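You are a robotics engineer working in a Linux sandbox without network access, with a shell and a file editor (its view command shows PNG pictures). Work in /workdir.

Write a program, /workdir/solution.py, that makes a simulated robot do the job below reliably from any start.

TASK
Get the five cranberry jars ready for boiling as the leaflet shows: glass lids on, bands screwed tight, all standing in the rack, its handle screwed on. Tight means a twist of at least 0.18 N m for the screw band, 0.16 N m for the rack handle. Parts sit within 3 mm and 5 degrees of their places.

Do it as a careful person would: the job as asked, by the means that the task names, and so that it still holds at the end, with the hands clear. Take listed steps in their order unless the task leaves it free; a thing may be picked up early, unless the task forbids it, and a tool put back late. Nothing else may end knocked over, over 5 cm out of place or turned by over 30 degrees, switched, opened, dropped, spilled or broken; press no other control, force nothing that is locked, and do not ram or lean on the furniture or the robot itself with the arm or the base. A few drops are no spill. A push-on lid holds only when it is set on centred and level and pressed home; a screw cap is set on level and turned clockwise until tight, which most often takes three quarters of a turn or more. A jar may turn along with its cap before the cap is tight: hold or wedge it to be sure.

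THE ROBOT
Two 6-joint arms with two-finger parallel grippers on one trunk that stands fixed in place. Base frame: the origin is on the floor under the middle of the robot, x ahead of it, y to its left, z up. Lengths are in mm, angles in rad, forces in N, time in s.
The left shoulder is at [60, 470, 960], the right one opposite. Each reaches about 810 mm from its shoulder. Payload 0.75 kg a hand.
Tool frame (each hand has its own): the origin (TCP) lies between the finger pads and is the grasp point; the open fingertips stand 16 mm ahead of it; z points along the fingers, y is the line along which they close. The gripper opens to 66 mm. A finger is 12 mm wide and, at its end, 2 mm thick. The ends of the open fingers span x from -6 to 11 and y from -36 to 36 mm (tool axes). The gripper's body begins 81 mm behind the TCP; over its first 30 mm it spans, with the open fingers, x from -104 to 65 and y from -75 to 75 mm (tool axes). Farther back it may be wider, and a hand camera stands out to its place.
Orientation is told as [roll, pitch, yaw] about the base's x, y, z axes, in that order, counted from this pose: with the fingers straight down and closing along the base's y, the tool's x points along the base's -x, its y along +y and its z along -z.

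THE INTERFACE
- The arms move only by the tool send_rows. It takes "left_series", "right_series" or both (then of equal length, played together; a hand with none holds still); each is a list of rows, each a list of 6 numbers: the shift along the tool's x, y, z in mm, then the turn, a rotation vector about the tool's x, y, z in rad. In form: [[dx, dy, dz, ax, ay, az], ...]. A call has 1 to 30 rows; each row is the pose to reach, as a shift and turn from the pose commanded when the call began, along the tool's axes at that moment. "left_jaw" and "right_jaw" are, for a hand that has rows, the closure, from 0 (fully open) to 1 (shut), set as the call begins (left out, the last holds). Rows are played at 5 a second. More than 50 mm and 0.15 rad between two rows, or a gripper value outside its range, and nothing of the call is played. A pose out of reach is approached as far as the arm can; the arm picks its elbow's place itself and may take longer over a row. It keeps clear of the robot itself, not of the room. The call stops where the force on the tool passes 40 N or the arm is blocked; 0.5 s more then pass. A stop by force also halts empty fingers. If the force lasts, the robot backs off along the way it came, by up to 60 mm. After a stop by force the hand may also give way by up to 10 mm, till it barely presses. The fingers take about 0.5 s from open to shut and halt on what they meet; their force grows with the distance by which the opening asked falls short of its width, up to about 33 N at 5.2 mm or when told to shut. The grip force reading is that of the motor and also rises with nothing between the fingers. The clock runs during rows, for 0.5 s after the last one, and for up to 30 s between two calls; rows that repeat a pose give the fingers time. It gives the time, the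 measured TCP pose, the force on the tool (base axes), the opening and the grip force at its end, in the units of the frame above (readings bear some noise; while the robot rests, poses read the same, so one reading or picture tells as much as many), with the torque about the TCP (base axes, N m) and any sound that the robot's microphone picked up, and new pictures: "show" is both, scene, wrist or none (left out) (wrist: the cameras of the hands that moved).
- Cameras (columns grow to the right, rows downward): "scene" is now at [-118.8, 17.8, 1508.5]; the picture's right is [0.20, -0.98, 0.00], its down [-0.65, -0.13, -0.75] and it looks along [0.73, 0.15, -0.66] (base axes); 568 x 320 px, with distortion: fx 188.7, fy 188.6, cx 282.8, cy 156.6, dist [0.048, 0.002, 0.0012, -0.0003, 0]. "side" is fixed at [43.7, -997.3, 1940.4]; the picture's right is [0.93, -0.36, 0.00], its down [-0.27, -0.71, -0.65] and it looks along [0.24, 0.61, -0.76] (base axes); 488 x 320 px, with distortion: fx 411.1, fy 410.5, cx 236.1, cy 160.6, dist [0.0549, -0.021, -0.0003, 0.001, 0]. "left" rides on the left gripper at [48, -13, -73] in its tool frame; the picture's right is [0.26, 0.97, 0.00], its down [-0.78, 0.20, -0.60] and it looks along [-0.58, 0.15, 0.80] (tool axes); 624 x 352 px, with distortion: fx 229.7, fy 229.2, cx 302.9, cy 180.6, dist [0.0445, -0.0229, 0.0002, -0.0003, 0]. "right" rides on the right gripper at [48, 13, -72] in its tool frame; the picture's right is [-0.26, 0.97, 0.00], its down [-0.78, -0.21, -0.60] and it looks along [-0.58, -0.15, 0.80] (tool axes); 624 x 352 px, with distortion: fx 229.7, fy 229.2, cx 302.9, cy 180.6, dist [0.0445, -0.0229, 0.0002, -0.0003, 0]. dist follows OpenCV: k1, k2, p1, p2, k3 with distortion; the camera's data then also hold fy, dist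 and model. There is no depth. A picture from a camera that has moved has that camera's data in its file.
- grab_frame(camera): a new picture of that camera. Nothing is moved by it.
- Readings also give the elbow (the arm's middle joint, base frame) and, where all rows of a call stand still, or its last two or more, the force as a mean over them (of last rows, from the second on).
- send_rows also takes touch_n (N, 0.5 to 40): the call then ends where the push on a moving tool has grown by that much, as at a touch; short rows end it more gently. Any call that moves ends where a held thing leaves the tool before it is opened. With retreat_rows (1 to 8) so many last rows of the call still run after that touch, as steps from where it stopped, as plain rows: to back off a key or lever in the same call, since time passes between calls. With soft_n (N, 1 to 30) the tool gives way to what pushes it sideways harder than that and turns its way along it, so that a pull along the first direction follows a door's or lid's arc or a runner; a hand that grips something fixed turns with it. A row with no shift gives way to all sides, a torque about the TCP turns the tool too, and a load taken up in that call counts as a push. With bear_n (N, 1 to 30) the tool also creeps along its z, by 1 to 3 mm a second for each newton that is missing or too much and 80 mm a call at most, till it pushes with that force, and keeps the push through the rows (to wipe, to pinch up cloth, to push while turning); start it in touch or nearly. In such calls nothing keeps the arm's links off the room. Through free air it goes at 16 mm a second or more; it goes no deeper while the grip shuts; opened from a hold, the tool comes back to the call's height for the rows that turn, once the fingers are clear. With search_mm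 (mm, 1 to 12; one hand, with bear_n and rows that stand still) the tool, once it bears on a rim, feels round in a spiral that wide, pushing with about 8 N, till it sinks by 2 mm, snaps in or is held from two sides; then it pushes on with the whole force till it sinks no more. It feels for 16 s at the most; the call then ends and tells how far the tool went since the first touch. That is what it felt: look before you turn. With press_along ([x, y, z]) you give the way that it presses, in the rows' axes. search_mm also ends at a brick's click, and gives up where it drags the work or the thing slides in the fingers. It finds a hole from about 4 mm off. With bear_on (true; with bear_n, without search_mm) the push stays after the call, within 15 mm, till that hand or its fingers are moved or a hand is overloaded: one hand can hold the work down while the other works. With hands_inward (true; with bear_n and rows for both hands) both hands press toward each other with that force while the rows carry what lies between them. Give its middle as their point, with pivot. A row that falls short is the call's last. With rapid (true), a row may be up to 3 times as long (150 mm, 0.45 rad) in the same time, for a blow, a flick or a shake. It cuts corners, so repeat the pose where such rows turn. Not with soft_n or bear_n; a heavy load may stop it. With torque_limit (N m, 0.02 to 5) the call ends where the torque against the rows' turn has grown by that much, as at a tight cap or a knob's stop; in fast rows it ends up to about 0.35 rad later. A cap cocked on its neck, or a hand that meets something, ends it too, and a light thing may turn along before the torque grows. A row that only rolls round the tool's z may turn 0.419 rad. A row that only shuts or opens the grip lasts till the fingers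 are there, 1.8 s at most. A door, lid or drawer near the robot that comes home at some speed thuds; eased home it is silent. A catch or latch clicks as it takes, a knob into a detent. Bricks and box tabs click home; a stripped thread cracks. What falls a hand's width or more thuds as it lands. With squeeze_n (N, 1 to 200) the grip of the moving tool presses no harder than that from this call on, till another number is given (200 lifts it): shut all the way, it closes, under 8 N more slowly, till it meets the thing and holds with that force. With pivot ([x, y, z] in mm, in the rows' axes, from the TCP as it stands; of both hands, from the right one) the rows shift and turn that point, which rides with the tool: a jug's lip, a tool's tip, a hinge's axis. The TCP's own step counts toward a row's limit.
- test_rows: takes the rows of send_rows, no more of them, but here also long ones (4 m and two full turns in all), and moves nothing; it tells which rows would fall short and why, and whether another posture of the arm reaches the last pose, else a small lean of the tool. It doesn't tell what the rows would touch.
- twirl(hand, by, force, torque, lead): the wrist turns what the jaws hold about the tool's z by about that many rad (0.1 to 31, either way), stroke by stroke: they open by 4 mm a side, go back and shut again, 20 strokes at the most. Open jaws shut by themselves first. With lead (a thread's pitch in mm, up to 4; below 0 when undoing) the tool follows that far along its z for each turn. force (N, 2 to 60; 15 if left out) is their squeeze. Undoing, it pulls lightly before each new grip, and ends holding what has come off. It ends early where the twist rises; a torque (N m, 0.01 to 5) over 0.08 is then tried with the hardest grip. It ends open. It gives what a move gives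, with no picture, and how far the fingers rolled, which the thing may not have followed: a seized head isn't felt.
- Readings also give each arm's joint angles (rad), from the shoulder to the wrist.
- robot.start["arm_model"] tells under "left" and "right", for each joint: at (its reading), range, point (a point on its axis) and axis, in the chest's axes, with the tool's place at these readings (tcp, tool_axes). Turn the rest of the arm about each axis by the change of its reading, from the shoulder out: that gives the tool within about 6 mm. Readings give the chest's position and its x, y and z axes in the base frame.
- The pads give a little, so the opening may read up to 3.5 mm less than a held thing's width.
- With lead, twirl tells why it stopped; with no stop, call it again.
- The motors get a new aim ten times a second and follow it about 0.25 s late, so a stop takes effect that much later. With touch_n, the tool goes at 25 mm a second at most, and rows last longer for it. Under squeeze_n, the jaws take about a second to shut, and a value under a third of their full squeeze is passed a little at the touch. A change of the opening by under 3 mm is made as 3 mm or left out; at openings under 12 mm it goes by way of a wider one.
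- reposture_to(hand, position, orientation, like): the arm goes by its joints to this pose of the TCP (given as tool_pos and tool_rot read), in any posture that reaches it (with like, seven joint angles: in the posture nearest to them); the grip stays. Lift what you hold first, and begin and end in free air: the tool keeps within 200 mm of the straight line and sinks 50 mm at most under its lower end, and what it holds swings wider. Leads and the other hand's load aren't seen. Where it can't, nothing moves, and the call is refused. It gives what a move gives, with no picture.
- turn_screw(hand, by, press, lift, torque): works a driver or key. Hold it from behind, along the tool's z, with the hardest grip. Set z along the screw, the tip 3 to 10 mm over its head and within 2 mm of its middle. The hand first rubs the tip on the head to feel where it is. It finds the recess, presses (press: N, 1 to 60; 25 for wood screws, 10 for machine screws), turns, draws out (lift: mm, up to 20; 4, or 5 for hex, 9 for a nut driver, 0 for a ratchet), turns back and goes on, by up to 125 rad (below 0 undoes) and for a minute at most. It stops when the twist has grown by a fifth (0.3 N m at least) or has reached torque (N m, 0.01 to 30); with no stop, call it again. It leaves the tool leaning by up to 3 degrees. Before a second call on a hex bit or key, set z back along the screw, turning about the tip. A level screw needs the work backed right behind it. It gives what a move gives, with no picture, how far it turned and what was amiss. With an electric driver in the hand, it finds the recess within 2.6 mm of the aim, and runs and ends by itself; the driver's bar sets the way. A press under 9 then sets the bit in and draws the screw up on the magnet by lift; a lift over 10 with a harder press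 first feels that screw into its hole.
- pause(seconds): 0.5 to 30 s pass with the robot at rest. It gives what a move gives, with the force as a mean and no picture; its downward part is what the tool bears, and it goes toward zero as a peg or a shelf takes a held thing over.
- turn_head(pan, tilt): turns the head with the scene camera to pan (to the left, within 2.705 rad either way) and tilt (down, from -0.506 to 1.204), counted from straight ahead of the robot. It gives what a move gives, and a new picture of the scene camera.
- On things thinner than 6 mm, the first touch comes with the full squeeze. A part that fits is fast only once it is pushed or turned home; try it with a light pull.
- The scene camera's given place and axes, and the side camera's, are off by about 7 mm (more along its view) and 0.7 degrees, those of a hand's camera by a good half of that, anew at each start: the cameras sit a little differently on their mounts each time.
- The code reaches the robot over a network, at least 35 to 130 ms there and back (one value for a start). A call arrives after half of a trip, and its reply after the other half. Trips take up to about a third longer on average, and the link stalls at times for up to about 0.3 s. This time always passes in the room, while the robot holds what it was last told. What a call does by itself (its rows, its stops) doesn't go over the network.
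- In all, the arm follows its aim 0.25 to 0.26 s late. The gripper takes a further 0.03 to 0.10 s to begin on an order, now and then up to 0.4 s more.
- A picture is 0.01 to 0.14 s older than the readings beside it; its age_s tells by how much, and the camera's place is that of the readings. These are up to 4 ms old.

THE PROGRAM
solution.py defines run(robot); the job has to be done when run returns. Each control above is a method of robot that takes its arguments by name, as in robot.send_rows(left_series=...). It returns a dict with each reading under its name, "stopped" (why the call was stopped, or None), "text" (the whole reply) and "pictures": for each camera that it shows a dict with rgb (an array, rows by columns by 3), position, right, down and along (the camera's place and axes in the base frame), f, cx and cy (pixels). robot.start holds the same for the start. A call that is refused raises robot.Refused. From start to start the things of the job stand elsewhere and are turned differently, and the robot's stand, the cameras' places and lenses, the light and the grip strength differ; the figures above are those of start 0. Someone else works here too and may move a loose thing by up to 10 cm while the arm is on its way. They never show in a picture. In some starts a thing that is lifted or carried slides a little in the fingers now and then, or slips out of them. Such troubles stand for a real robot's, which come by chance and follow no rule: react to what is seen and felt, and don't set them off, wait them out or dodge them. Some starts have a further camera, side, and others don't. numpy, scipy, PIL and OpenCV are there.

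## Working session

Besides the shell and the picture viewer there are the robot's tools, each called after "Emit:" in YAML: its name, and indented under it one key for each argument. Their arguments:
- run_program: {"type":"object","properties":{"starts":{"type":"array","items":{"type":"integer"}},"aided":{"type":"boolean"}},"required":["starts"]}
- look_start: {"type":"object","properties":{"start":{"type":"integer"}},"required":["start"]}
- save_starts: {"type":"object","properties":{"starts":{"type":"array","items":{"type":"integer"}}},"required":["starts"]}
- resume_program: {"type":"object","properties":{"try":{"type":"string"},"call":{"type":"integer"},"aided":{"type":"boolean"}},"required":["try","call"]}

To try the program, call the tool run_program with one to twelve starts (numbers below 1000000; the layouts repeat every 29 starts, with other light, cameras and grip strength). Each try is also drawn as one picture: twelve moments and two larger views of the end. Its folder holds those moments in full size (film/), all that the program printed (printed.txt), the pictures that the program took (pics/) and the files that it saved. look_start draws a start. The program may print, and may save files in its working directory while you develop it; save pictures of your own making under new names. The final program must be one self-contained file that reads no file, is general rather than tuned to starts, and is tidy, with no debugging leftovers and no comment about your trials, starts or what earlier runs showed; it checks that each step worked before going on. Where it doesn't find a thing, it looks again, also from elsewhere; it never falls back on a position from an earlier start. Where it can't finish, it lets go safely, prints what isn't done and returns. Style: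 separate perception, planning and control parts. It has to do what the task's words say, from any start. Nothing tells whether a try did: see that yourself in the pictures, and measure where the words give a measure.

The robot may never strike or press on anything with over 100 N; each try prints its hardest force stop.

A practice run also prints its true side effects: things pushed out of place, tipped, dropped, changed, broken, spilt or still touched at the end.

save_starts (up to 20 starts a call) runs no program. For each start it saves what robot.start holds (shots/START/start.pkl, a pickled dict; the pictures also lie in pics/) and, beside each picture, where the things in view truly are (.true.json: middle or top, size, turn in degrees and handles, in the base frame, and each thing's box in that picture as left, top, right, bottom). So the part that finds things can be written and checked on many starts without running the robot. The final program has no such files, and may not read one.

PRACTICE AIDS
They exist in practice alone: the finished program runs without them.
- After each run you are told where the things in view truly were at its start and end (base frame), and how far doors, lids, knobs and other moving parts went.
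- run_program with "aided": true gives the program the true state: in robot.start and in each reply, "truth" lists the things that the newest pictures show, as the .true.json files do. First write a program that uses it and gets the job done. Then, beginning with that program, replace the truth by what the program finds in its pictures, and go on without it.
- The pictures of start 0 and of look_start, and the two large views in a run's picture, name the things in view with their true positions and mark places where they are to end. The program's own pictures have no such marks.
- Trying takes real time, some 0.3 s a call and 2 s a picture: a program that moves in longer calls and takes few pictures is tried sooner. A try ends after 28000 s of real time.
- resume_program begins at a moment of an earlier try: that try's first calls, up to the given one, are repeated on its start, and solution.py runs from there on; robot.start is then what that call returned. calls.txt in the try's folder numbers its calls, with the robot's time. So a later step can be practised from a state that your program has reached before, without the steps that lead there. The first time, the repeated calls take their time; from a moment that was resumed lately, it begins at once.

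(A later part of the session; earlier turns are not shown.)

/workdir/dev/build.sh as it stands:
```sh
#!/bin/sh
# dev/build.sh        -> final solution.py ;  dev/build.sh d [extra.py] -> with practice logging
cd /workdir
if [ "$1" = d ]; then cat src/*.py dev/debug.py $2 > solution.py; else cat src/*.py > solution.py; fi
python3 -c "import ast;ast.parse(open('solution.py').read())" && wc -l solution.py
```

```bash
cd /workdir && sh dev/build.sh && tail -60 solution.py && wc -l solution.py && grep -n "debug\|trace\|pickle\|open(" solution.py | head
```

```text
1916 solution.py
                spot = expected * FLAT + offset + (TABLE + 100) * UP
                axes = upright(arm.held, wound_back(arm.side, spot))
                views.append(self.look(arm, spot - axes @ arm.held.foot, axes))
            arm.held = measure_held(views, arm.held)
            if not world.follow_rack(views[-1]):
                self.look_for_rack(arm)
            elif gap(world.rack.foot, expected) < 10:
                return world.rack_for(arm.side).at(STUD_TOP - FITS[HANDLE].depth)
        raise Setback("the stud is not seen")

    def set_handle(self):
        """Set the handle on the stud. It is let go only once a light pull shows that its thread has caught."""
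        arm = next((arm for arm in self.arms.values() if arm.held is not None), None) or self.fetch_handle()
        seat = self.insert(arm, lambda: self.aim_at_stud(arm))
        arm.stroke(7.0)
        height = arm.point(ON_AXIS)[2]
        arm.hoist(ON_AXIS, height + 13, touching=True)
        if arm.point(ON_AXIS)[2] > height + 3.5:
            raise Setback("the handle's thread has not caught")
        arm.relax()
        self.world.handle = Thing(HANDLE, seat)
        self.let_go(arm)
        return arm

    def tighten_handle(self, arm):
        world = self.world
        for _ in range(4):
            world.handle.foot = world.rack.foot * FLAT + world.handle.foot[2] * UP
            centre, axes = world.handle.at(GRIPS[HANDLE].height), wound_back(arm.side, world.rack.foot)
            if not world.follow_rack(self.look(arm, centre + STAND_OFF * UP - axes @ ON_AXIS, axes)):
                self.look_for_rack(arm)
            if gap(world.rack.foot, centre) < 4:
                break
        self.take(arm, centre - axes @ ON_AXIS, axes, GRIPS[HANDLE])
        self.screw_tight(arm, centre, GRIPS[HANDLE], 7.5, 12)
        if not world.handle_stands(self.let_go(arm)):
            raise Setback("the handle is not seen to stand on its stud")
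        self.handle_tight = True

    def leave(self):
        """Set down what is still held, and take the hands clear."""
        for arm in sorted(self.arms.values(), key=lambda arm: abs(arm.pose[0][1])):
            try:
                if arm.held is not None:
                    self.set_aside(arm)
                arm.grip(OPEN)
                self.park(arm)
            except Setback as reason:
                print(f"The {arm.side} hand could not be taken clear: {reason}")


def run(robot):
    job = Job(robot)
    try:
        job.work()
    except Impasse as reason:
        print("Stopping, as", reason)
    job.leave()
    left = job.unfinished()
    print("Not done: " + ", ".join(left) if left else "Done: five closed jars stand in the rack, and its handle is on.")
1916 solution.py
```

Emit:
run_program:
  starts: [229,230,231,232,233,234,235,236,237,238,239,240]

```text
start 229: the program ran to its end; ended at 919 s after 459 calls; force stops 0; side effects: none; picture: runs/040_start229/film.png
truly, at the start (base frame, mm): preserving rack middle [535.0, 45.0, 756.0], turned 82.0 degrees; cranberry jar middle [623.0, 325.0, 785.0], turned -90.0 degrees; glass sealing lid middle [613.0, -124.0, 757.0], turned 145.0 degrees; cranberry jar middle [623.0, 239.0, 785.0], turned -90.0 degrees; glass sealing lid middle [602.0, -204.0, 757.0], turned -7.0 degrees; cranberry jar middle [480.0, 413.0, 785.0], turned -168.0 degrees; glass sealing lid middle [621.0, -278.0, 757.0], turned 48.0 degrees; cranberry jar middle [544.0, 333.0, 785.0], turned 12.0 degrees; glass sealing lid middle [535.0, -139.0, 757.0], turned -90.0 degrees; cranberry jar middle [535.0, 239.0, 785.0], turned -90.0 degrees; glass sealing lid middle [534.0, -298.0, 757.0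], turned -102.0 degrees; screw band middle [447.0, 325.0, 761.0], turned -90.0 degrees; screw band middle [447.0, 239.0, 761.0], turned -90.0 degrees; screw band middle [447.0, -139.0, 761.0], turned -90.0 degrees; screw band middle [447.0, -225.0, 761.0], turned -90.0 degrees; screw band middle [447.0, -311.0, 761.0], turned -90.0 degrees
truly, at the end (base frame, mm): preserving rack middle [312.0, 1.0, 756.0], turned 69.0 degrees; cranberry jar middle [315.0, 72.0, 783.0], turned 109.0 degrees; glass sealing lid middle [349.0, -59.0, 817.0], turned 36.0 degrees; cranberry jar middle [247.0, 28.0, 783.0], turned 77.0 degrees; glass sealing lid middle [246.0, 28.0, 817.0], turned -134.0 degrees; cranberry jar middle [379.0, 19.0, 783.0], turned 122.0 degrees; glass sealing lid middle [314.0, 71.0, 817.0], turned -56.0 degrees; cranberry jar middle [349.0, -59.0, 783.0], turned -91.0 degrees; glass sealing lid middle [267.0, -54.0, 817.0], turned 150.0 degrees; cranberry jar middle [267.0, -55.0, 783.0], turned 79.0 degrees; glass sealing lid middle [379.0, 18.0, 817.0], turned -76.0 degrees; screw band middle [379.0, 19.0, 816.0], turned 122.0 degrees; screw band middle [315.0, 72.0, 816.0], turned -4.0 degrees; screw band middle [267.0, -55.0, 816.0], turned 44.0 degrees; screw band middle [349.0, -59.0, 816.0], turned 130.0 degrees; screw band middle [247.0, 28.0, 816.0], turned 51.0 degrees
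Once more, as the band is not where it was
Done: five closed jars stand in the rack, and its handle is on.

start 230: the program ran to its end; ended at 847 s after 432 calls; force stops 0; side effects: none; picture: runs/040_start230/film.png
truly, at the start (base frame, mm): preserving rack middle [573.0, 114.0, 756.0], turned -90.0 degrees; cranberry jar middle [574.0, 370.0, 785.0], turned -143.0 degrees; glass sealing lid middle [646.0, -90.0, 757.0], turned 171.0 degrees; cranberry jar middle [623.0, 289.0, 785.0], turned -90.0 degrees; glass sealing lid middle [557.0, -263.0, 757.0], turned 173.0 degrees; cranberry jar middle [471.0, 451.0, 785.0], turned 178.0 degrees; glass sealing lid middle [623.0, -261.0, 757.0], turned -90.0 degrees; cranberry jar middle [548.0, 455.0, 785.0], turned -113.0 degrees; glass sealing lid middle [535.0, -89.0, 757.0], turned -90.0 degrees; cranberry jar middle [535.0, 289.0, 785.0], turned -90.0 degrees; glass sealing lid middle [577.0, -172.0, 757.0], turned -163.0 degrees; screw band middle [447.0, 375.0, 761.0], turned -90.0 degrees; screw band middle [447.0, 289.0, 761.0], turned -90.0 degrees; screw band middle [447.0, -89.0, 761.0], turned -90.0 degrees; screw band middle [447.0, -175.0, 761.0], turned -90.0 degrees; screw band middle [447.0, -261.0, 761.0], turned -90.0 degrees
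truly, at the end (base frame, mm): preserving rack middle [304.0, 6.0, 756.0], turned -79.0 degrees; cranberry jar middle [339.0, -58.0, 783.0], turned 115.0 degrees; glass sealing lid middle [240.0, 38.0, 817.0], turned 78.0 degrees; cranberry jar middle [240.0, 37.0, 783.0], turned 27.0 degrees; glass sealing lid middle [372.0, 19.0, 817.0], turned -167.0 degrees; cranberry jar middle [373.0, 19.0, 783.0], turned 100.0 degrees; glass sealing lid middle [312.0, 76.0, 817.0], turned 166.0 degrees; cranberry jar middle [312.0, 77.0, 783.0], turned 100.0 degrees; glass sealing lid middle [256.0, -47.0, 817.0], turned 131.0 degrees; cranberry jar middle [255.0, -47.0, 783.0], turned 58.0 degrees; glass sealing lid middle [340.0, -58.0, 817.0], turned -153.0 degrees; screw band middle [373.0, 19.0, 816.0], turned 118.0 degrees; screw band middle [312.0, 77.0, 816.0], turned -7.0 degrees; screw band middle [255.0, -47.0, 816.0], turned 29.0 degrees; screw band middle [339.0, -58.0, 816.0], turned 174.0 degrees; screw band middle [240.0, 37.0, 816.0], turned 22.0 degrees
Once more, as the fingers did not get round the thing
Done: five closed jars stand in the rack, and its handle is on.

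start 231: the program ran to its end; ended at 950 s after 455 calls; force stops 0; side effects: none; picture: runs/040_start231/film.png
truly, at the start (base frame, mm): preserving rack middle [505.0, 100.0, 756.0], turned -76.0 degrees; cranberry jar middle [627.0, 373.0, 785.0], turned -93.0 degrees; glass sealing lid middle [623.0, -89.0, 757.0], turned -90.0 degrees; cranberry jar middle [622.0, 288.0, 785.0], turned -93.0 degrees; glass sealing lid middle [623.0, -175.0, 757.0], turned -90.0 degrees; cranberry jar middle [545.0, 464.0, 785.0], turned -93.0 degrees; glass sealing lid middle [623.0, -261.0, 757.0], turned -90.0 degrees; cranberry jar middle [532.0, 371.0, 785.0], turned -77.0 degrees; glass sealing lid middle [521.0, -92.0, 757.0], turned 176.0 degrees; cranberry jar middle [535.0, 293.0, 785.0], turned -93.0 degrees; glass sealing lid middle [535.0, -175.0, 757.0], turned -90.0 degrees; screw band middle [438.0, 406.0, 761.0], turned 3.0 degrees; screw band middle [447.0, 298.0, 761.0], turned -93.0 degrees; screw band middle [438.0, -126.0, 761.0], turned -120.0 degrees; screw band middle [542.0, -257.0, 761.0], turned 121.0 degrees; screw band middle [447.0, -261.0, 761.0], turned -90.0 degrees
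truly, at the end (base frame, mm): preserving rack middle [307.0, 13.0, 756.0], turned -90.0 degrees; cranberry jar middle [378.0, 14.0, 783.0], turned 70.0 degrees; glass sealing lid middle [249.0, 56.0, 817.0], turned -127.0 degrees; cranberry jar middle [328.0, -56.0, 783.0], turned 62.0 degrees; glass sealing lid middle [378.0, 14.0, 817.0], turned 106.0 degrees; cranberry jar middle [329.0, 80.0, 783.0], turned -144.0 degrees; glass sealing lid middle [329.0, 80.0, 817.0], turned -59.0 degrees; cranberry jar middle [249.0, 56.0, 783.0], turned -139.0 degrees; glass sealing lid middle [249.0, -30.0, 817.0], turned -163.0 degrees; cranberry jar middle [250.0, -29.0, 783.0], turned -130.0 degrees; glass sealing lid middle [328.0, -57.0, 817.0], turned 144.0 degrees; screw band middle [329.0, 80.0, 816.0], turned -153.0 degrees; screw band middle [249.0, 56.0, 816.0], turned 118.0 degrees; screw band middle [250.0, -29.0, 816.0], turned 158.0 degrees; screw band middle [378.0, 14.0, 816.0], turned -66.0 degrees; screw band middle [328.0, -56.0, 816.0], turned 45.0 degrees
Once more, as the fingers did not get round the thing
Done: five closed jars stand in the rack, and its handle is on.

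start 232: the program ran to its end; ended at 1071 s after 511 calls; force stops 0; side effects: none; picture: runs/040_start232/film.png
truly, at the start (base frame, mm): preserving rack middle [563.0, 93.0, 756.0], turned -86.0 degrees; cranberry jar middle [623.0, 375.0, 785.0], turned -90.0 degrees; glass sealing lid middle [623.0, -89.0, 757.0], turned -90.0 degrees; cranberry jar middle [623.0, 289.0, 785.0], turned -90.0 degrees; glass sealing lid middle [623.0, -175.0, 757.0], turned -90.0 degrees; cranberry jar middle [535.0, 461.0, 785.0], turned -90.0 degrees; glass sealing lid middle [623.0, -261.0, 757.0], turned -90.0 degrees; cranberry jar middle [535.0, 375.0, 785.0], turned -90.0 degrees; glass sealing lid middle [547.0, -131.0, 757.0], turned -156.0 degrees; cranberry jar middle [535.0, 289.0, 785.0], turned -90.0 degrees; glass sealing lid middle [517.0, -243.0, 757.0], turned 75.0 degrees; screw band middle [435.0, 423.0, 761.0], turned 34.0 degrees; screw band middle [447.0, 289.0, 761.0], turned -90.0 degrees; screw band middle [447.0, -89.0, 761.0], turned -90.0 degrees; screw band middle [447.0, -175.0, 761.0], turned -90.0 degrees; screw band middle [447.0, -261.0, 761.0], turned -90.0 degrees
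truly, at the end (base frame, mm): preserving rack middle [303.0, 1.0, 756.0], turned -85.0 degrees; cranberry jar middle [374.0, 7.0, 783.0], turned -163.0 degrees; glass sealing lid middle [242.0, 36.0, 817.0], turned -128.0 degrees; cranberry jar middle [331.0, -63.0, 783.0], turned 165.0 degrees; glass sealing lid middle [373.0, 7.0, 817.0], turned -128.0 degrees; cranberry jar middle [319.0, 71.0, 783.0], turned -124.0 degrees; glass sealing lid middle [320.0, 72.0, 817.0], turned -50.0 degrees; cranberry jar middle [242.0, 37.0, 783.0], turned -130.0 degrees; glass sealing lid middle [251.0, -44.0, 817.0], turned -173.0 degrees; cranberry jar middle [251.0, -45.0, 783.0], turned -172.0 degrees; glass sealing lid middle [331.0, -63.0, 817.0], turned 62.0 degrees; screw band middle [374.0, 7.0, 816.0], turned -119.0 degrees; screw band middle [319.0, 71.0, 816.0], turned 128.0 degrees; screw band middle [251.0, -45.0, 816.0], turned 148.0 degrees; screw band middle [331.0, -63.0, 816.0], turned 147.0 degrees; screw band middle [242.0, 37.0, 816.0], turned -154.0 degrees
Once more, as the handle slipped out of the fingers
Done: five closed jars stand in the rack, and its handle is on.

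start 233: the program ran to its end; ended at 947 s after 461 calls; force stops 0; side effects: none; picture: runs/040_start233/film.png
truly, at the start (base frame, mm): preserving rack middle [572.0, 94.0, 756.0], turned -94.0 degrees; cranberry jar middle [623.0, 375.0, 785.0], turned -90.0 degrees; glass sealing lid middle [623.0, -89.0, 757.0], turned -90.0 degrees; cranberry jar middle [623.0, 289.0, 785.0], turned -90.0 degrees; glass sealing lid middle [646.0, -251.0, 757.0], turned 96.0 degrees; cranberry jar middle [535.0, 461.0, 785.0], turned -90.0 degrees; glass sealing lid middle [552.0, -249.0, 757.0], turned -126.0 degrees; cranberry jar middle [535.0, 375.0, 785.0], turned -90.0 degrees; glass sealing lid middle [535.0, -89.0, 757.0], turned -90.0 degrees; cranberry jar middle [535.0, 289.0, 785.0], turned -90.0 degrees; glass sealing lid middle [637.0, -173.0, 757.0], turned -180.0 degrees; screw band middle [447.0, 375.0, 761.0], turned -90.0 degrees; screw band middle [455.0, 282.0, 761.0], turned -138.0 degrees; screw band middle [447.0, -89.0, 761.0], turned -90.0 degrees; screw band middle [447.0, -175.0, 761.0], turned -90.0 degrees; screw band middle [447.0, -261.0, 761.0], turned -90.0 degrees
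truly, at the end (base frame, mm): preserving rack middle [309.0, 9.0, 756.0], turned -87.0 degrees; cranberry jar middle [381.0, 12.0, 783.0], turned 31.0 degrees; glass sealing lid middle [334.0, -59.0, 817.0], turned 172.0 degrees; cranberry jar middle [334.0, -59.0, 783.0], turned -170.0 degrees; glass sealing lid middle [327.0, 79.0, 817.0], turned -19.0 degrees; cranberry jar middle [326.0, 78.0, 783.0], turned 75.0 degrees; glass sealing lid middle [250.0, 47.0, 817.0], turned -93.0 degrees; cranberry jar middle [249.0, 46.0, 783.0], turned -134.0 degrees; glass sealing lid middle [253.0, -37.0, 817.0], turned -79.0 degrees; cranberry jar middle [254.0, -38.0, 783.0], turned -137.0 degrees; glass sealing lid middle [381.0, 12.0, 817.0], turned -34.0 degrees; screw band middle [326.0, 78.0, 816.0], turned -33.0 degrees; screw band middle [249.0, 46.0, 816.0], turned 73.0 degrees; screw band middle [254.0, -38.0, 816.0], turned -174.0 degrees; screw band middle [334.0, -59.0, 816.0], turned 138.0 degrees; screw band middle [381.0, 12.0, 816.0], turned 28.0 degrees
Once more, as the band is not where it was
Done: five closed jars stand in the rack, and its handle is on.

start 234: the program ran to its end; ended at 824 s after 420 calls; force stops 0; side effects: none; picture: runs/040_start234/film.png
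truly, at the start (base frame, mm): preserving rack middle [495.0, 70.0, 756.0], turned -89.0 degrees; cranberry jar middle [623.0, 325.0, 785.0], turned -90.0 degrees; glass sealing lid middle [623.0, -139.0, 757.0], turned -90.0 degrees; cranberry jar middle [623.0, 239.0, 785.0], turned -90.0 degrees; glass sealing lid middle [551.0, -325.0, 757.0], turned -93.0 degrees; cranberry jar middle [535.0, 411.0, 785.0], turned -90.0 degrees; glass sealing lid middle [646.0, -297.0, 757.0], turned -47.0 degrees; cranberry jar middle [535.0, 325.0, 785.0], turned -90.0 degrees; glass sealing lid middle [535.0, -139.0, 757.0], turned -90.0 degrees; cranberry jar middle [535.0, 239.0, 785.0], turned -90.0 degrees; glass sealing lid middle [553.0, -251.0, 757.0], turned 42.0 degrees; screw band middle [433.0, 381.0, 761.0], turned -163.0 degrees; screw band middle [447.0, 239.0, 761.0], turned -90.0 degrees; screw band middle [447.0, -139.0, 761.0], turned -90.0 degrees; screw band middle [447.0, -225.0, 761.0], turned -90.0 degrees; screw band middle [447.0, -311.0, 761.0], turned -90.0 degrees
truly, at the end (base frame, mm): preserving rack middle [303.0, 7.0, 756.0], turned -88.0 degrees; cranberry jar middle [374.0, 9.0, 783.0], turned 129.0 degrees; glass sealing lid middle [327.0, -62.0, 817.0], turned -166.0 degrees; cranberry jar middle [242.0, 48.0, 783.0], turned -122.0 degrees; glass sealing lid middle [375.0, 9.0, 817.0], turned -62.0 degrees; cranberry jar middle [323.0, 75.0, 783.0], turned -108.0 degrees; glass sealing lid middle [323.0, 76.0, 817.0], turned 10.0 degrees; cranberry jar middle [328.0, -61.0, 783.0], turned -146.0 degrees; glass sealing lid middle [247.0, -37.0, 817.0], turned -74.0 degrees; cranberry jar middle [247.0, -37.0, 783.0], turned -141.0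 degrees; glass sealing lid middle [243.0, 48.0, 817.0], turned 78.0 degrees; screw band middle [323.0, 75.0, 816.0], turned 49.0 degrees; screw band middle [242.0, 48.0, 816.0], turned 127.0 degrees; screw band middle [247.0, -37.0, 816.0], turned -176.0 degrees; screw band middle [328.0, -61.0, 816.0], turned 166.0 degrees; screw band middle [374.0, 9.0, 816.0], turned -162.0 degrees
Once more, as the band is not where it was
Once more, as the band is not where it was
Once more, as the fingers did not get round the thing
Done: five closed jars stand in the rack, and its handle is on.

start 235: the program ran to its end; ended at 950 s after 483 calls; force stops 0; side effects: none; picture: runs/040_start235/film.png
truly, at the start (base frame, mm): preserving rack middle [564.0, 114.0, 756.0], turned -89.0 degrees; cranberry jar middle [623.0, 375.0, 785.0], turned -90.0 degrees; glass sealing lid middle [623.0, -89.0, 757.0], turned -90.0 degrees; cranberry jar middle [624.0, 302.0, 785.0], turned -177.0 degrees; glass sealing lid middle [646.0, -163.0, 757.0], turned 32.0 degrees; cranberry jar middle [458.0, 423.0, 785.0], turned 169.0 degrees; glass sealing lid middle [604.0, -269.0, 757.0], turned 81.0 degrees; cranberry jar middle [535.0, 375.0, 785.0], turned -90.0 degrees; glass sealing lid middle [535.0, -89.0, 757.0], turned -90.0 degrees; cranberry jar middle [535.0, 289.0, 785.0], turned -90.0 degrees; glass sealing lid middle [528.0, -225.0, 757.0], turned 72.0 degrees; screw band middle [281.0, 377.0, 755.0], turned -80.0 degrees; screw band middle [447.0, 289.0, 761.0], turned -90.0 degrees; screw band middle [447.0, -89.0, 761.0], turned -90.0 degrees; screw band middle [447.0, -175.0, 761.0], turned -90.0 degrees; screw band middle [447.0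, -261.0, 761.0], turned -90.0 degrees
truly, at the end (base frame, mm): preserving rack middle [311.0, 8.0, 756.0], turned -81.0 degrees; cranberry jar middle [324.0, 77.0, 783.0], turned 176.0 degrees; glass sealing lid middle [248.0, 42.0, 817.0], turned -112.0 degrees; cranberry jar middle [248.0, 41.0, 783.0], turned -178.0 degrees; glass sealing lid middle [380.0, 19.0, 817.0], turned -152.0 degrees; cranberry jar middle [380.0, 20.0, 783.0], turned -45.0 degrees; glass sealing lid middle [323.0, 77.0, 817.0], turned 50.0 degrees; cranberry jar middle [344.0, -56.0, 783.0], turned 80.0 degrees; glass sealing lid middle [260.0, -44.0, 817.0], turned 136.0 degrees; cranberry jar middle [261.0, -43.0, 783.0], turned 75.0 degrees; glass sealing lid middle [344.0, -57.0, 817.0], turned -37.0 degrees; screw band middle [380.0, 20.0, 816.0], turned 2.0 degrees; screw band middle [324.0, 77.0, 816.0], turned 55.0 degrees; screw band middle [261.0, -43.0, 816.0], turned 34.0 degrees; screw band middle [344.0, -56.0, 816.0], turned 53.0 degrees; screw band middle [248.0, 41.0, 816.0], turned -133.0 degrees
Done: five closed jars stand in the rack, and its handle is on.

start 236: the program ran to its end; ended at 829 s after 413 calls; force stops 0; side effects: none; picture: runs/040_start236/film.png
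truly, at the start (base frame, mm): preserving rack middle [577.0, 102.0, 756.0], turned -90.0 degrees; cranberry jar middle [623.0, 375.0, 785.0], turned -90.0 degrees; glass sealing lid middle [623.0, -89.0, 757.0], turned -90.0 degrees; cranberry jar middle [623.0, 289.0, 785.0], turned -90.0 degrees; glass sealing lid middle [543.0, -243.0, 757.0], turned 9.0 degrees; cranberry jar middle [535.0, 461.0, 785.0], turned -90.0 degrees; glass sealing lid middle [640.0, -230.0, 757.0], turned -15.0 degrees; cranberry jar middle [542.0, 390.0, 785.0], turned 96.0 degrees; glass sealing lid middle [535.0, -89.0, 757.0], turned -90.0 degrees; cranberry jar middle [535.0, 289.0, 785.0], turned -90.0 degrees; glass sealing lid middle [535.0, -175.0, 757.0], turned -90.0 degrees; screw band middle [442.0, 437.0, 761.0], turned -51.0 degrees; screw band middle [447.0, 289.0, 761.0], turned -90.0 degrees; screw band middle [447.0, -89.0, 761.0], turned -90.0 degrees; screw band middle [447.0, -175.0, 761.0], turned -90.0 degrees; screw band middle [447.0, -261.0, 761.0], turned -90.0 degrees
truly, at the end (base frame, mm): preserving rack middle [303.0, 8.0, 756.0], turned -80.0 degrees; cranberry jar middle [373.0, 21.0, 783.0], turned 124.0 degrees; glass sealing lid middle [240.0, 41.0, 817.0], turned 165.0 degrees; cranberry jar middle [240.0, 41.0, 783.0], turned 160.0 degrees; glass sealing lid middle [374.0, 21.0, 817.0], turned 27.0 degrees; cranberry jar middle [314.0, 78.0, 783.0], turned 127.0 degrees; glass sealing lid middle [314.0, 77.0, 817.0], turned -113.0 degrees; cranberry jar middle [336.0, -56.0, 783.0], turned 62.0 degrees; glass sealing lid middle [253.0, -44.0, 817.0], turned -84.0 degrees; cranberry jar middle [253.0, -43.0, 783.0], turned -153.0 degrees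; glass sealing lid middle [337.0, -56.0, 817.0], turned -99.0 degrees; screw band middle [373.0, 21.0, 816.0], turned 148.0 degrees; screw band middle [314.0, 78.0, 816.0], turned -3.0 degrees; screw band middle [253.0, -43.0, 816.0], turned 179.0 degrees; screw band middle [336.0, -56.0, 816.0], turned 168.0 degrees; screw band middle [240.0, 41.0, 816.0], turned 142.0 degrees
Done: five closed jars stand in the rack, and its handle is on.

start 237: the program ran to its end; ended at 1123 s after 598 calls; force stops 0; side effects: none; picture: runs/040_start237/film.png
truly, at the start (base frame, mm): preserving rack middle [568.0, 104.0, 756.0], turned -89.0 degrees; cranberry jar middle [639.0, 362.0, 785.0], turned -2.0 degrees; glass sealing lid middle [623.0, -89.0, 757.0], turned -90.0 degrees; cranberry jar middle [623.0, 289.0, 785.0], turned -90.0 degrees; glass sealing lid middle [619.0, -257.0, 757.0], turned -153.0 degrees; cranberry jar middle [508.0, 461.0, 785.0], turned -88.0 degrees; glass sealing lid middle [541.0, -250.0, 757.0], turned 96.0 degrees; cranberry jar middle [535.0, 375.0, 785.0], turned -90.0 degrees; glass sealing lid middle [535.0, -89.0, 757.0], turned -90.0 degrees; cranberry jar middle [535.0, 289.0, 785.0], turned -90.0 degrees; glass sealing lid middle [594.0, -166.0, 757.0], turned 157.0 degrees; screw band middle [447.0, 375.0, 761.0], turned -90.0 degrees; screw band middle [447.0, 289.0, 761.0], turned -90.0 degrees; screw band middle [438.0, -85.0, 761.0], turned 59.0 degrees; screw band middle [463.0, -187.0, 761.0], turned -94.0 degrees; screw band middle [447.0, -261.0, 761.0], turned -90.0 degrees
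truly, at the end (base frame, mm): preserving rack middle [308.0, -2.0, 756.0], turned -84.0 degrees; cranberry jar middle [379.0, 6.0, 783.0], turned 98.0 degrees; glass sealing lid middle [338.0, -68.0, 817.0], turned 152.0 degrees; cranberry jar middle [246.0, 34.0, 783.0], turned -145.0 degrees; glass sealing lid middle [379.0, 5.0, 817.0], turned 46.0 degrees; cranberry jar middle [322.0, 67.0, 783.0], turned 158.0 degrees; glass sealing lid middle [321.0, 67.0, 817.0], turned 53.0 degrees; cranberry jar middle [338.0, -69.0, 783.0], turned 149.0 degrees; glass sealing lid middle [256.0, -52.0, 817.0], turned -139.0 degrees; cranberry jar middle [256.0, -51.0, 783.0], turned 158.0 degrees; glass sealing lid middle [245.0, 34.0, 817.0], turned 122.0 degrees; screw band middle [379.0, 6.0, 816.0], turned -72.0 degrees; screw band middle [322.0, 67.0, 816.0], turned 48.0 degrees; screw band middle [256.0, -51.0, 816.0], turned -90.0 degrees; screw band middle [338.0, -69.0, 816.0], turned 110.0 degrees; screw band middle [246.0, 34.0, 816.0], turned 163.0 degrees
Once more, as the fingers did not get round the thing
Once more, as the lid is not where it was
Once more, as the thread does not come tight
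Done: five closed jars stand in the rack, and its handle is on.

start 238: the program ran to its end; ended at 827 s after 422 calls; force stops 0; side effects: none; picture: runs/040_start238/film.png
truly, at the start (base frame, mm): preserving rack middle [567.0, 74.0, 756.0], turned -92.0 degrees; cranberry jar middle [623.0, 375.0, 785.0], turned -90.0 degrees; glass sealing lid middle [623.0, -89.0, 757.0], turned -90.0 degrees; cranberry jar middle [623.0, 289.0, 785.0], turned -90.0 degrees; glass sealing lid middle [623.0, -175.0, 757.0], turned -90.0 degrees; cranberry jar middle [535.0, 461.0, 785.0], turned -90.0 degrees; glass sealing lid middle [544.0, -256.0, 757.0], turned 119.0 degrees; cranberry jar middle [535.0, 375.0, 785.0], turned -90.0 degrees; glass sealing lid middle [535.0, -89.0, 757.0], turned -90.0 degrees; cranberry jar middle [535.0, 289.0, 785.0], turned -90.0 degrees; glass sealing lid middle [468.0, -188.0, 757.0], turned -9.0 degrees; screw band middle [282.0, 391.0, 755.0], turned -50.0 degrees; screw band middle [447.0, 289.0, 761.0], turned -90.0 degrees; screw band middle [447.0, -89.0, 761.0], turned -90.0 degrees; screw band middle [635.0, -259.0, 761.0], turned 10.0 degrees; screw band middle [447.0, -261.0, 761.0], turned -90.0 degrees
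truly, at the end (base frame, mm): preserving rack middle [303.0, 7.0, 756.0], turned -79.0 degrees; cranberry jar middle [374.0, 22.0, 783.0], turned 104.0 degrees; glass sealing lid middle [237.0, 36.0, 817.0], turned -125.0 degrees; cranberry jar middle [238.0, 36.0, 783.0], turned -165.0 degrees; glass sealing lid middle [309.0, 78.0, 817.0], turned -79.0 degrees; cranberry jar middle [310.0, 77.0, 783.0], turned -160.0 degrees; glass sealing lid middle [373.0, 22.0, 817.0], turned 117.0 degrees; cranberry jar middle [338.0, -56.0, 783.0], turned 173.0 degrees; glass sealing lid middle [257.0, -45.0, 817.0], turned -107.0 degrees; cranberry jar middle [256.0, -45.0, 783.0], turned -168.0 degrees; glass sealing lid middle [339.0, -55.0, 817.0], turned -24.0 degrees; screw band middle [374.0, 22.0, 816.0], turned 141.0 degrees; screw band middle [310.0, 77.0, 816.0], turned 113.0 degrees; screw band middle [256.0, -45.0, 816.0], turned 153.0 degrees; screw band middle [238.0, 36.0, 816.0], turned -35.0 degrees; screw band middle [338.0, -56.0, 816.0], turned 164.0 degrees
Done: five closed jars stand in the rack, and its handle is on.

start 239: the program ran to its end; ended at 816 s after 415 calls; force stops 0; side effects: none; picture: runs/040_start239/film.png
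truly, at the start (base frame, mm): preserving rack middle [555.0, 74.0, 756.0], turned -89.0 degrees; cranberry jar middle [623.0, 325.0, 785.0], turned -90.0 degrees; glass sealing lid middle [623.0, -139.0, 757.0], turned -90.0 degrees; cranberry jar middle [623.0, 239.0, 785.0], turned -90.0 degrees; glass sealing lid middle [622.0, -240.0, 757.0], turned -19.0 degrees; cranberry jar middle [572.0, 394.0, 785.0], turned 96.0 degrees; glass sealing lid middle [532.0, -303.0, 757.0], turned -44.0 degrees; cranberry jar middle [535.0, 325.0, 785.0], turned -90.0 degrees; glass sealing lid middle [535.0, -139.0, 757.0], turned -90.0 degrees; cranberry jar middle [535.0, 239.0, 785.0], turned -90.0 degrees; glass sealing lid middle [535.0, -225.0, 757.0], turned -90.0 degrees; screw band middle [447.0, 325.0, 761.0], turned -90.0 degrees; screw band middle [447.0, 239.0, 761.0], turned -90.0 degrees; screw band middle [447.0, -139.0, 761.0], turned -90.0 degrees; screw band middle [447.0, -225.0, 761.0], turned -90.0 degrees; screw band middle [447.0, -311.0, 761.0], turned -90.0 degrees
truly, at the end (base frame, mm): preserving rack middle [302.0, 2.0, 756.0], turned -84.0 degrees; cranberry jar middle [372.0, 9.0, 783.0], turned -151.0 degrees; glass sealing lid middle [239.0, 37.0, 817.0], turned -124.0 degrees; cranberry jar middle [240.0, 38.0, 783.0], turned -117.0 degrees; glass sealing lid middle [317.0, 73.0, 817.0], turned -124.0 degrees; cranberry jar middle [316.0, 73.0, 783.0], turned -77.0 degrees; glass sealing lid middle [371.0, 9.0, 817.0], turned -9.0 degrees; cranberry jar middle [331.0, -64.0, 783.0], turned 60.0 degrees; glass sealing lid middle [248.0, -46.0, 817.0], turned -71.0 degrees; cranberry jar middle [249.0, -46.0, 783.0], turned -131.0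 degrees; glass sealing lid middle [330.0, -64.0, 817.0], turned 152.0 degrees; screw band middle [316.0, 73.0, 816.0], turned -34.0 degrees; screw band middle [240.0, 38.0, 816.0], turned 132.0 degrees; screw band middle [249.0, -46.0, 816.0], turned -169.0 degrees; screw band middle [331.0, -64.0, 816.0], turned 50.0 degrees; screw band middle [372.0, 9.0, 816.0], turned -155.0 degrees
Done: five closed jars stand in the rack, and its handle is on.

start 240: the program ran to its end; ended at 962 s after 492 calls; force stops 0; side effects: none; picture: runs/040_start240/film.png
truly, at the start (base frame, mm): preserving rack middle [534.0, 102.0, 756.0], turned -82.0 degrees; cranberry jar middle [635.0, 362.0, 785.0], turned -104.0 degrees; glass sealing lid middle [622.0, -75.0, 757.0], turned -86.0 degrees; cranberry jar middle [623.0, 289.0, 785.0], turned -90.0 degrees; glass sealing lid middle [628.0, -161.0, 757.0], turned -86.0 degrees; cranberry jar middle [535.0, 461.0, 785.0], turned -90.0 degrees; glass sealing lid middle [577.0, -259.0, 757.0], turned 127.0 degrees; cranberry jar middle [463.0, 373.0, 785.0], turned 9.0 degrees; glass sealing lid middle [529.0, -87.0, 757.0], turned -178.0 degrees; cranberry jar middle [535.0, 289.0, 785.0], turned -90.0 degrees; glass sealing lid middle [540.0, -167.0, 757.0], turned -86.0 degrees; screw band middle [433.0, 467.0, 761.0], turned 126.0 degrees; screw band middle [447.0, 289.0, 761.0], turned -90.0 degrees; screw band middle [447.0, -87.0, 761.0], turned -86.0 degrees; screw band middle [452.0, -173.0, 761.0], turned -86.0 degrees; screw band middle [459.0, -245.0, 761.0], turned -173.0 degrees
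truly, at the end (base frame, mm): preserving rack middle [302.0, 8.0, 756.0], turned -90.0 degrees; cranberry jar middle [244.0, 50.0, 783.0], turned 135.0 degrees; glass sealing lid middle [245.0, 51.0, 817.0], turned -166.0 degrees; cranberry jar middle [325.0, -61.0, 783.0], turned -141.0 degrees; glass sealing lid middle [374.0, 7.0, 817.0], turned -161.0 degrees; cranberry jar middle [373.0, 7.0, 783.0], turned 158.0 degrees; glass sealing lid middle [323.0, 76.0, 817.0], turned 21.0 degrees; cranberry jar middle [323.0, 76.0, 783.0], turned -174.0 degrees; glass sealing lid middle [245.0, -35.0, 817.0], turned 159.0 degrees; cranberry jar middle [245.0, -35.0, 783.0], turned 170.0 degrees; glass sealing lid middle [325.0, -61.0, 817.0], turned -108.0 degrees; screw band middle [373.0, 7.0, 816.0], turned -64.0 degrees; screw band middle [323.0, 76.0, 816.0], turned 0.0 degrees; screw band middle [245.0, -35.0, 816.0], turned 146.0 degrees; screw band middle [325.0, -61.0, 816.0], turned 137.0 degrees; screw band middle [244.0, 50.0, 816.0], turned 73.0 degrees
Once more, as the handle slipped out of the fingers
Done: five closed jars stand in the rack, and its handle is on.
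```

```bash
cd /workdir && ls runs/040_start229 runs/040_start229/film && cat dev/ends.py && cat dev/mont.py && head -5 runs/040_start229/calls.txt && for s in 229 230 231 232 233 234 235 236 237 238 239 240; do echo == $s; cat runs/040_start$s/printed.txt; done
```

```text
runs/040_start229:
calls.txt
film
film.png
pics
printed.txt
solution.py

runs/040_start229/film:
00_0s.png
01_47s.png
02_82s.png
03_117s.png
04_166s.png
05_235s.png
06_294s.png
07_409s.png
08_566s.png
09_700s.png
10_822s.png
11_919s.png
"""ends.py RUNPREFIX: final torques and last pictures of every try"""
import sys,glob,re,cv2,numpy as np,os
ims=[]
for d in sorted(glob.glob(f'/workdir/runs/{sys.argv[1]}_start*')):
    t=d+'/trace.txt'
    if os.path.exists(t):
        T=open(t).read().split('\n'); o=[]
        for i,l in enumerate(T):
            if 'wrench True' in l:
                m=re.search(r'tip \[.* ([\d.]+) *\].* Tz (\S+)',T[i-2]); o.append('%s@%s'%(m[2],m[1]))
        print(d.split('/')[-1],*o)
    f=sorted(glob.glob(d+'/film/*.png')); f=[x for x in f if 'scene' in x] or f
    im=cv2.imread(f[-1]); h,w=im.shape[:2]; b,g,r=cv2.split(im.astype(np.float32)); m=cv2.GaussianBlur(((g>1.9*b)&(g>.7*r)&(g>90)).astype(np.float32),(0,0),15); m[:int(.4*h)]=0; m*=cv2.GaussianBlur(((np.ptp(im,axis=2)<30)&(g>120)).astype(np.float32),(0,0),10); y,x=np.unravel_index(m.argmax(),m.shape); im=cv2.resize(cv2.getRectSubPix(im,(110,100),(float(x),float(y))),(380,345),interpolation=cv2.INTER_CUBIC); cv2.putText(im,d.split('/')[-1],(5,18),0,.55,(0,255,255),1); ims.append(im)
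while len(ims)%4: ims.append(ims[0]*0)
cv2.imwrite('/workdir/view/a.png',np.vstack([np.hstack(ims[i:i+4]) for i in range(0,len(ims),4)]))
import sys,cv2,numpy as np
def mont(files,out,cols=2,scale=1.0,crop=None,label=True):
    ims=[]
    for f in files:
        im=cv2.imread(f) if isinstance(f,str) else f
        if im is None: continue
        if crop: im=im[crop[1]:crop[3],crop[0]:crop[2]]
        im=cv2.resize(im,None,fx=scale,fy=scale,interpolation=cv2.INTER_CUBIC if scale>=1 else cv2.INTER_AREA)
        if label and isinstance(f,str): cv2.putText(im,f[-34:],(3,14),0,0.45,(0,255,255),1)
        ims.append(im)
    h=max(i.shape[0] for i in ims); w=max(i.shape[1] for i in ims)
    rows=(len(ims)+cols-1)//cols
    M=np.zeros((rows*h,cols*w,3),np.uint8)
    for k,i in enumerate(ims):
        M[(k//cols)*h:(k//cols)*h+i.shape[0],(k%cols)*w:(k%cols)*w+i.shape[1]]=i
    cv2.imwrite(out,M)
if __name__=='__main__':
    import argparse
    a=argparse.ArgumentParser(); a.add_argument('out'); a.add_argument('files',nargs='+'); a.add_argument('-c',type=int,default=2); a.add_argument('-s',type=float,default=1); a.add_argument('--crop',type=int,nargs=4)
    a=a.parse_args(); mont(a.files,a.out,a.c,a.s,a.crop)
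1 2.4 s send_rows
2 7.3 s send_rows
3 10.9 s send_rows
4 13.0 s send_rows
5 15.9 s send_rows
== 229
Once more, as the band is not where it was
Done: five closed jars stand in the rack, and its handle is on.
== 230
Once more, as the fingers did not get round the thing
Done: five closed jars stand in the rack, and its handle is on.
== 231
Once more, as the fingers did not get round the thing
Done: five closed jars stand in the rack, and its handle is on.
== 232
Once more, as the handle slipped out of the fingers
Done: five closed jars stand in the rack, and its handle is on.
== 233
Once more, as the band is not where it was
Done: five closed jars stand in the rack, and its handle is on.
== 234
Once more, as the band is not where it was
Once more, as the band is not where it was
Once more, as the fingers did not get round the thing
Done: five closed jars stand in the rack, and its handle is on.
== 235
Done: five closed jars stand in the rack, and its handle is on.
== 236
Done: five closed jars stand in the rack, and its handle is on.
== 237
Once more, as the fingers did not get round the thing
Once more, as the lid is not where it was
Once more, as the thread does not come tight
Done: five closed jars stand in the rack, and its handle is on.
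== 238
Done: five closed jars stand in the rack, and its handle is on.
== 239
Done: five closed jars stand in the rack, and its handle is on.
== 240
Once more, as the handle slipped out of the fingers
Done: five closed jars stand in the rack, and its handle is on.
```

View /workdir/runs/040_start237/film.png

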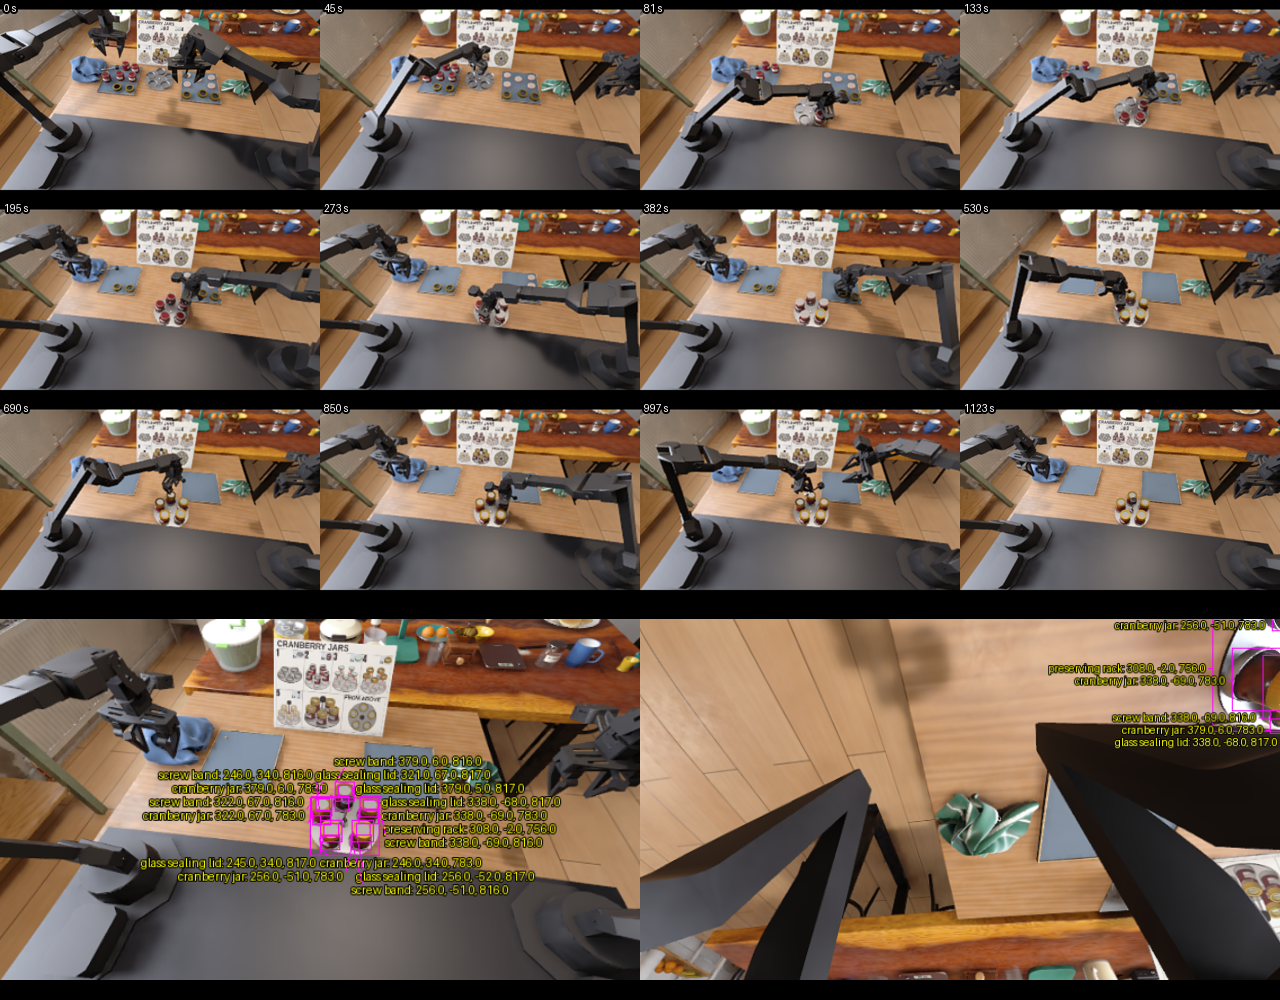

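```bash
cd /workdir && python3 dev/ends.py 040 && for s in 229 230 231 232 233 234 235 236 237 238 239 240; do ls runs/040_start$s/pics/*.png | tail -2 | tr '\n' ' '; echo; done; cmp solution.py runs/040_start229/solution.py && echo same
```

```text
runs/040_start229/pics/476_right.png runs/040_start229/pics/510_right.png 
runs/040_start230/pics/448_left.png runs/040_start230/pics/482_left.png 
runs/040_start231/pics/471_right.png runs/040_start231/pics/506_right.png 
runs/040_start232/pics/528_right.png runs/040_start232/pics/565_right.png 
runs/040_start233/pics/473_right.png runs/040_start233/pics/512_right.png 
runs/040_start234/pics/434_left.png runs/040_start234/pics/469_left.png 
runs/040_start235/pics/499_right.png runs/040_start235/pics/535_right.png 
runs/040_start236/pics/427_left.png runs/040_start236/pics/462_left.png 
runs/040_start237/pics/610_right.png runs/040_start237/pics/651_right.png 
runs/040_start238/pics/440_left.png runs/040_start238/pics/471_left.png 
runs/040_start239/pics/428_right.png runs/040_start239/pics/463_right.png 
runs/040_start240/pics/511_right.png runs/040_start240/pics/544_right.png 
same
```

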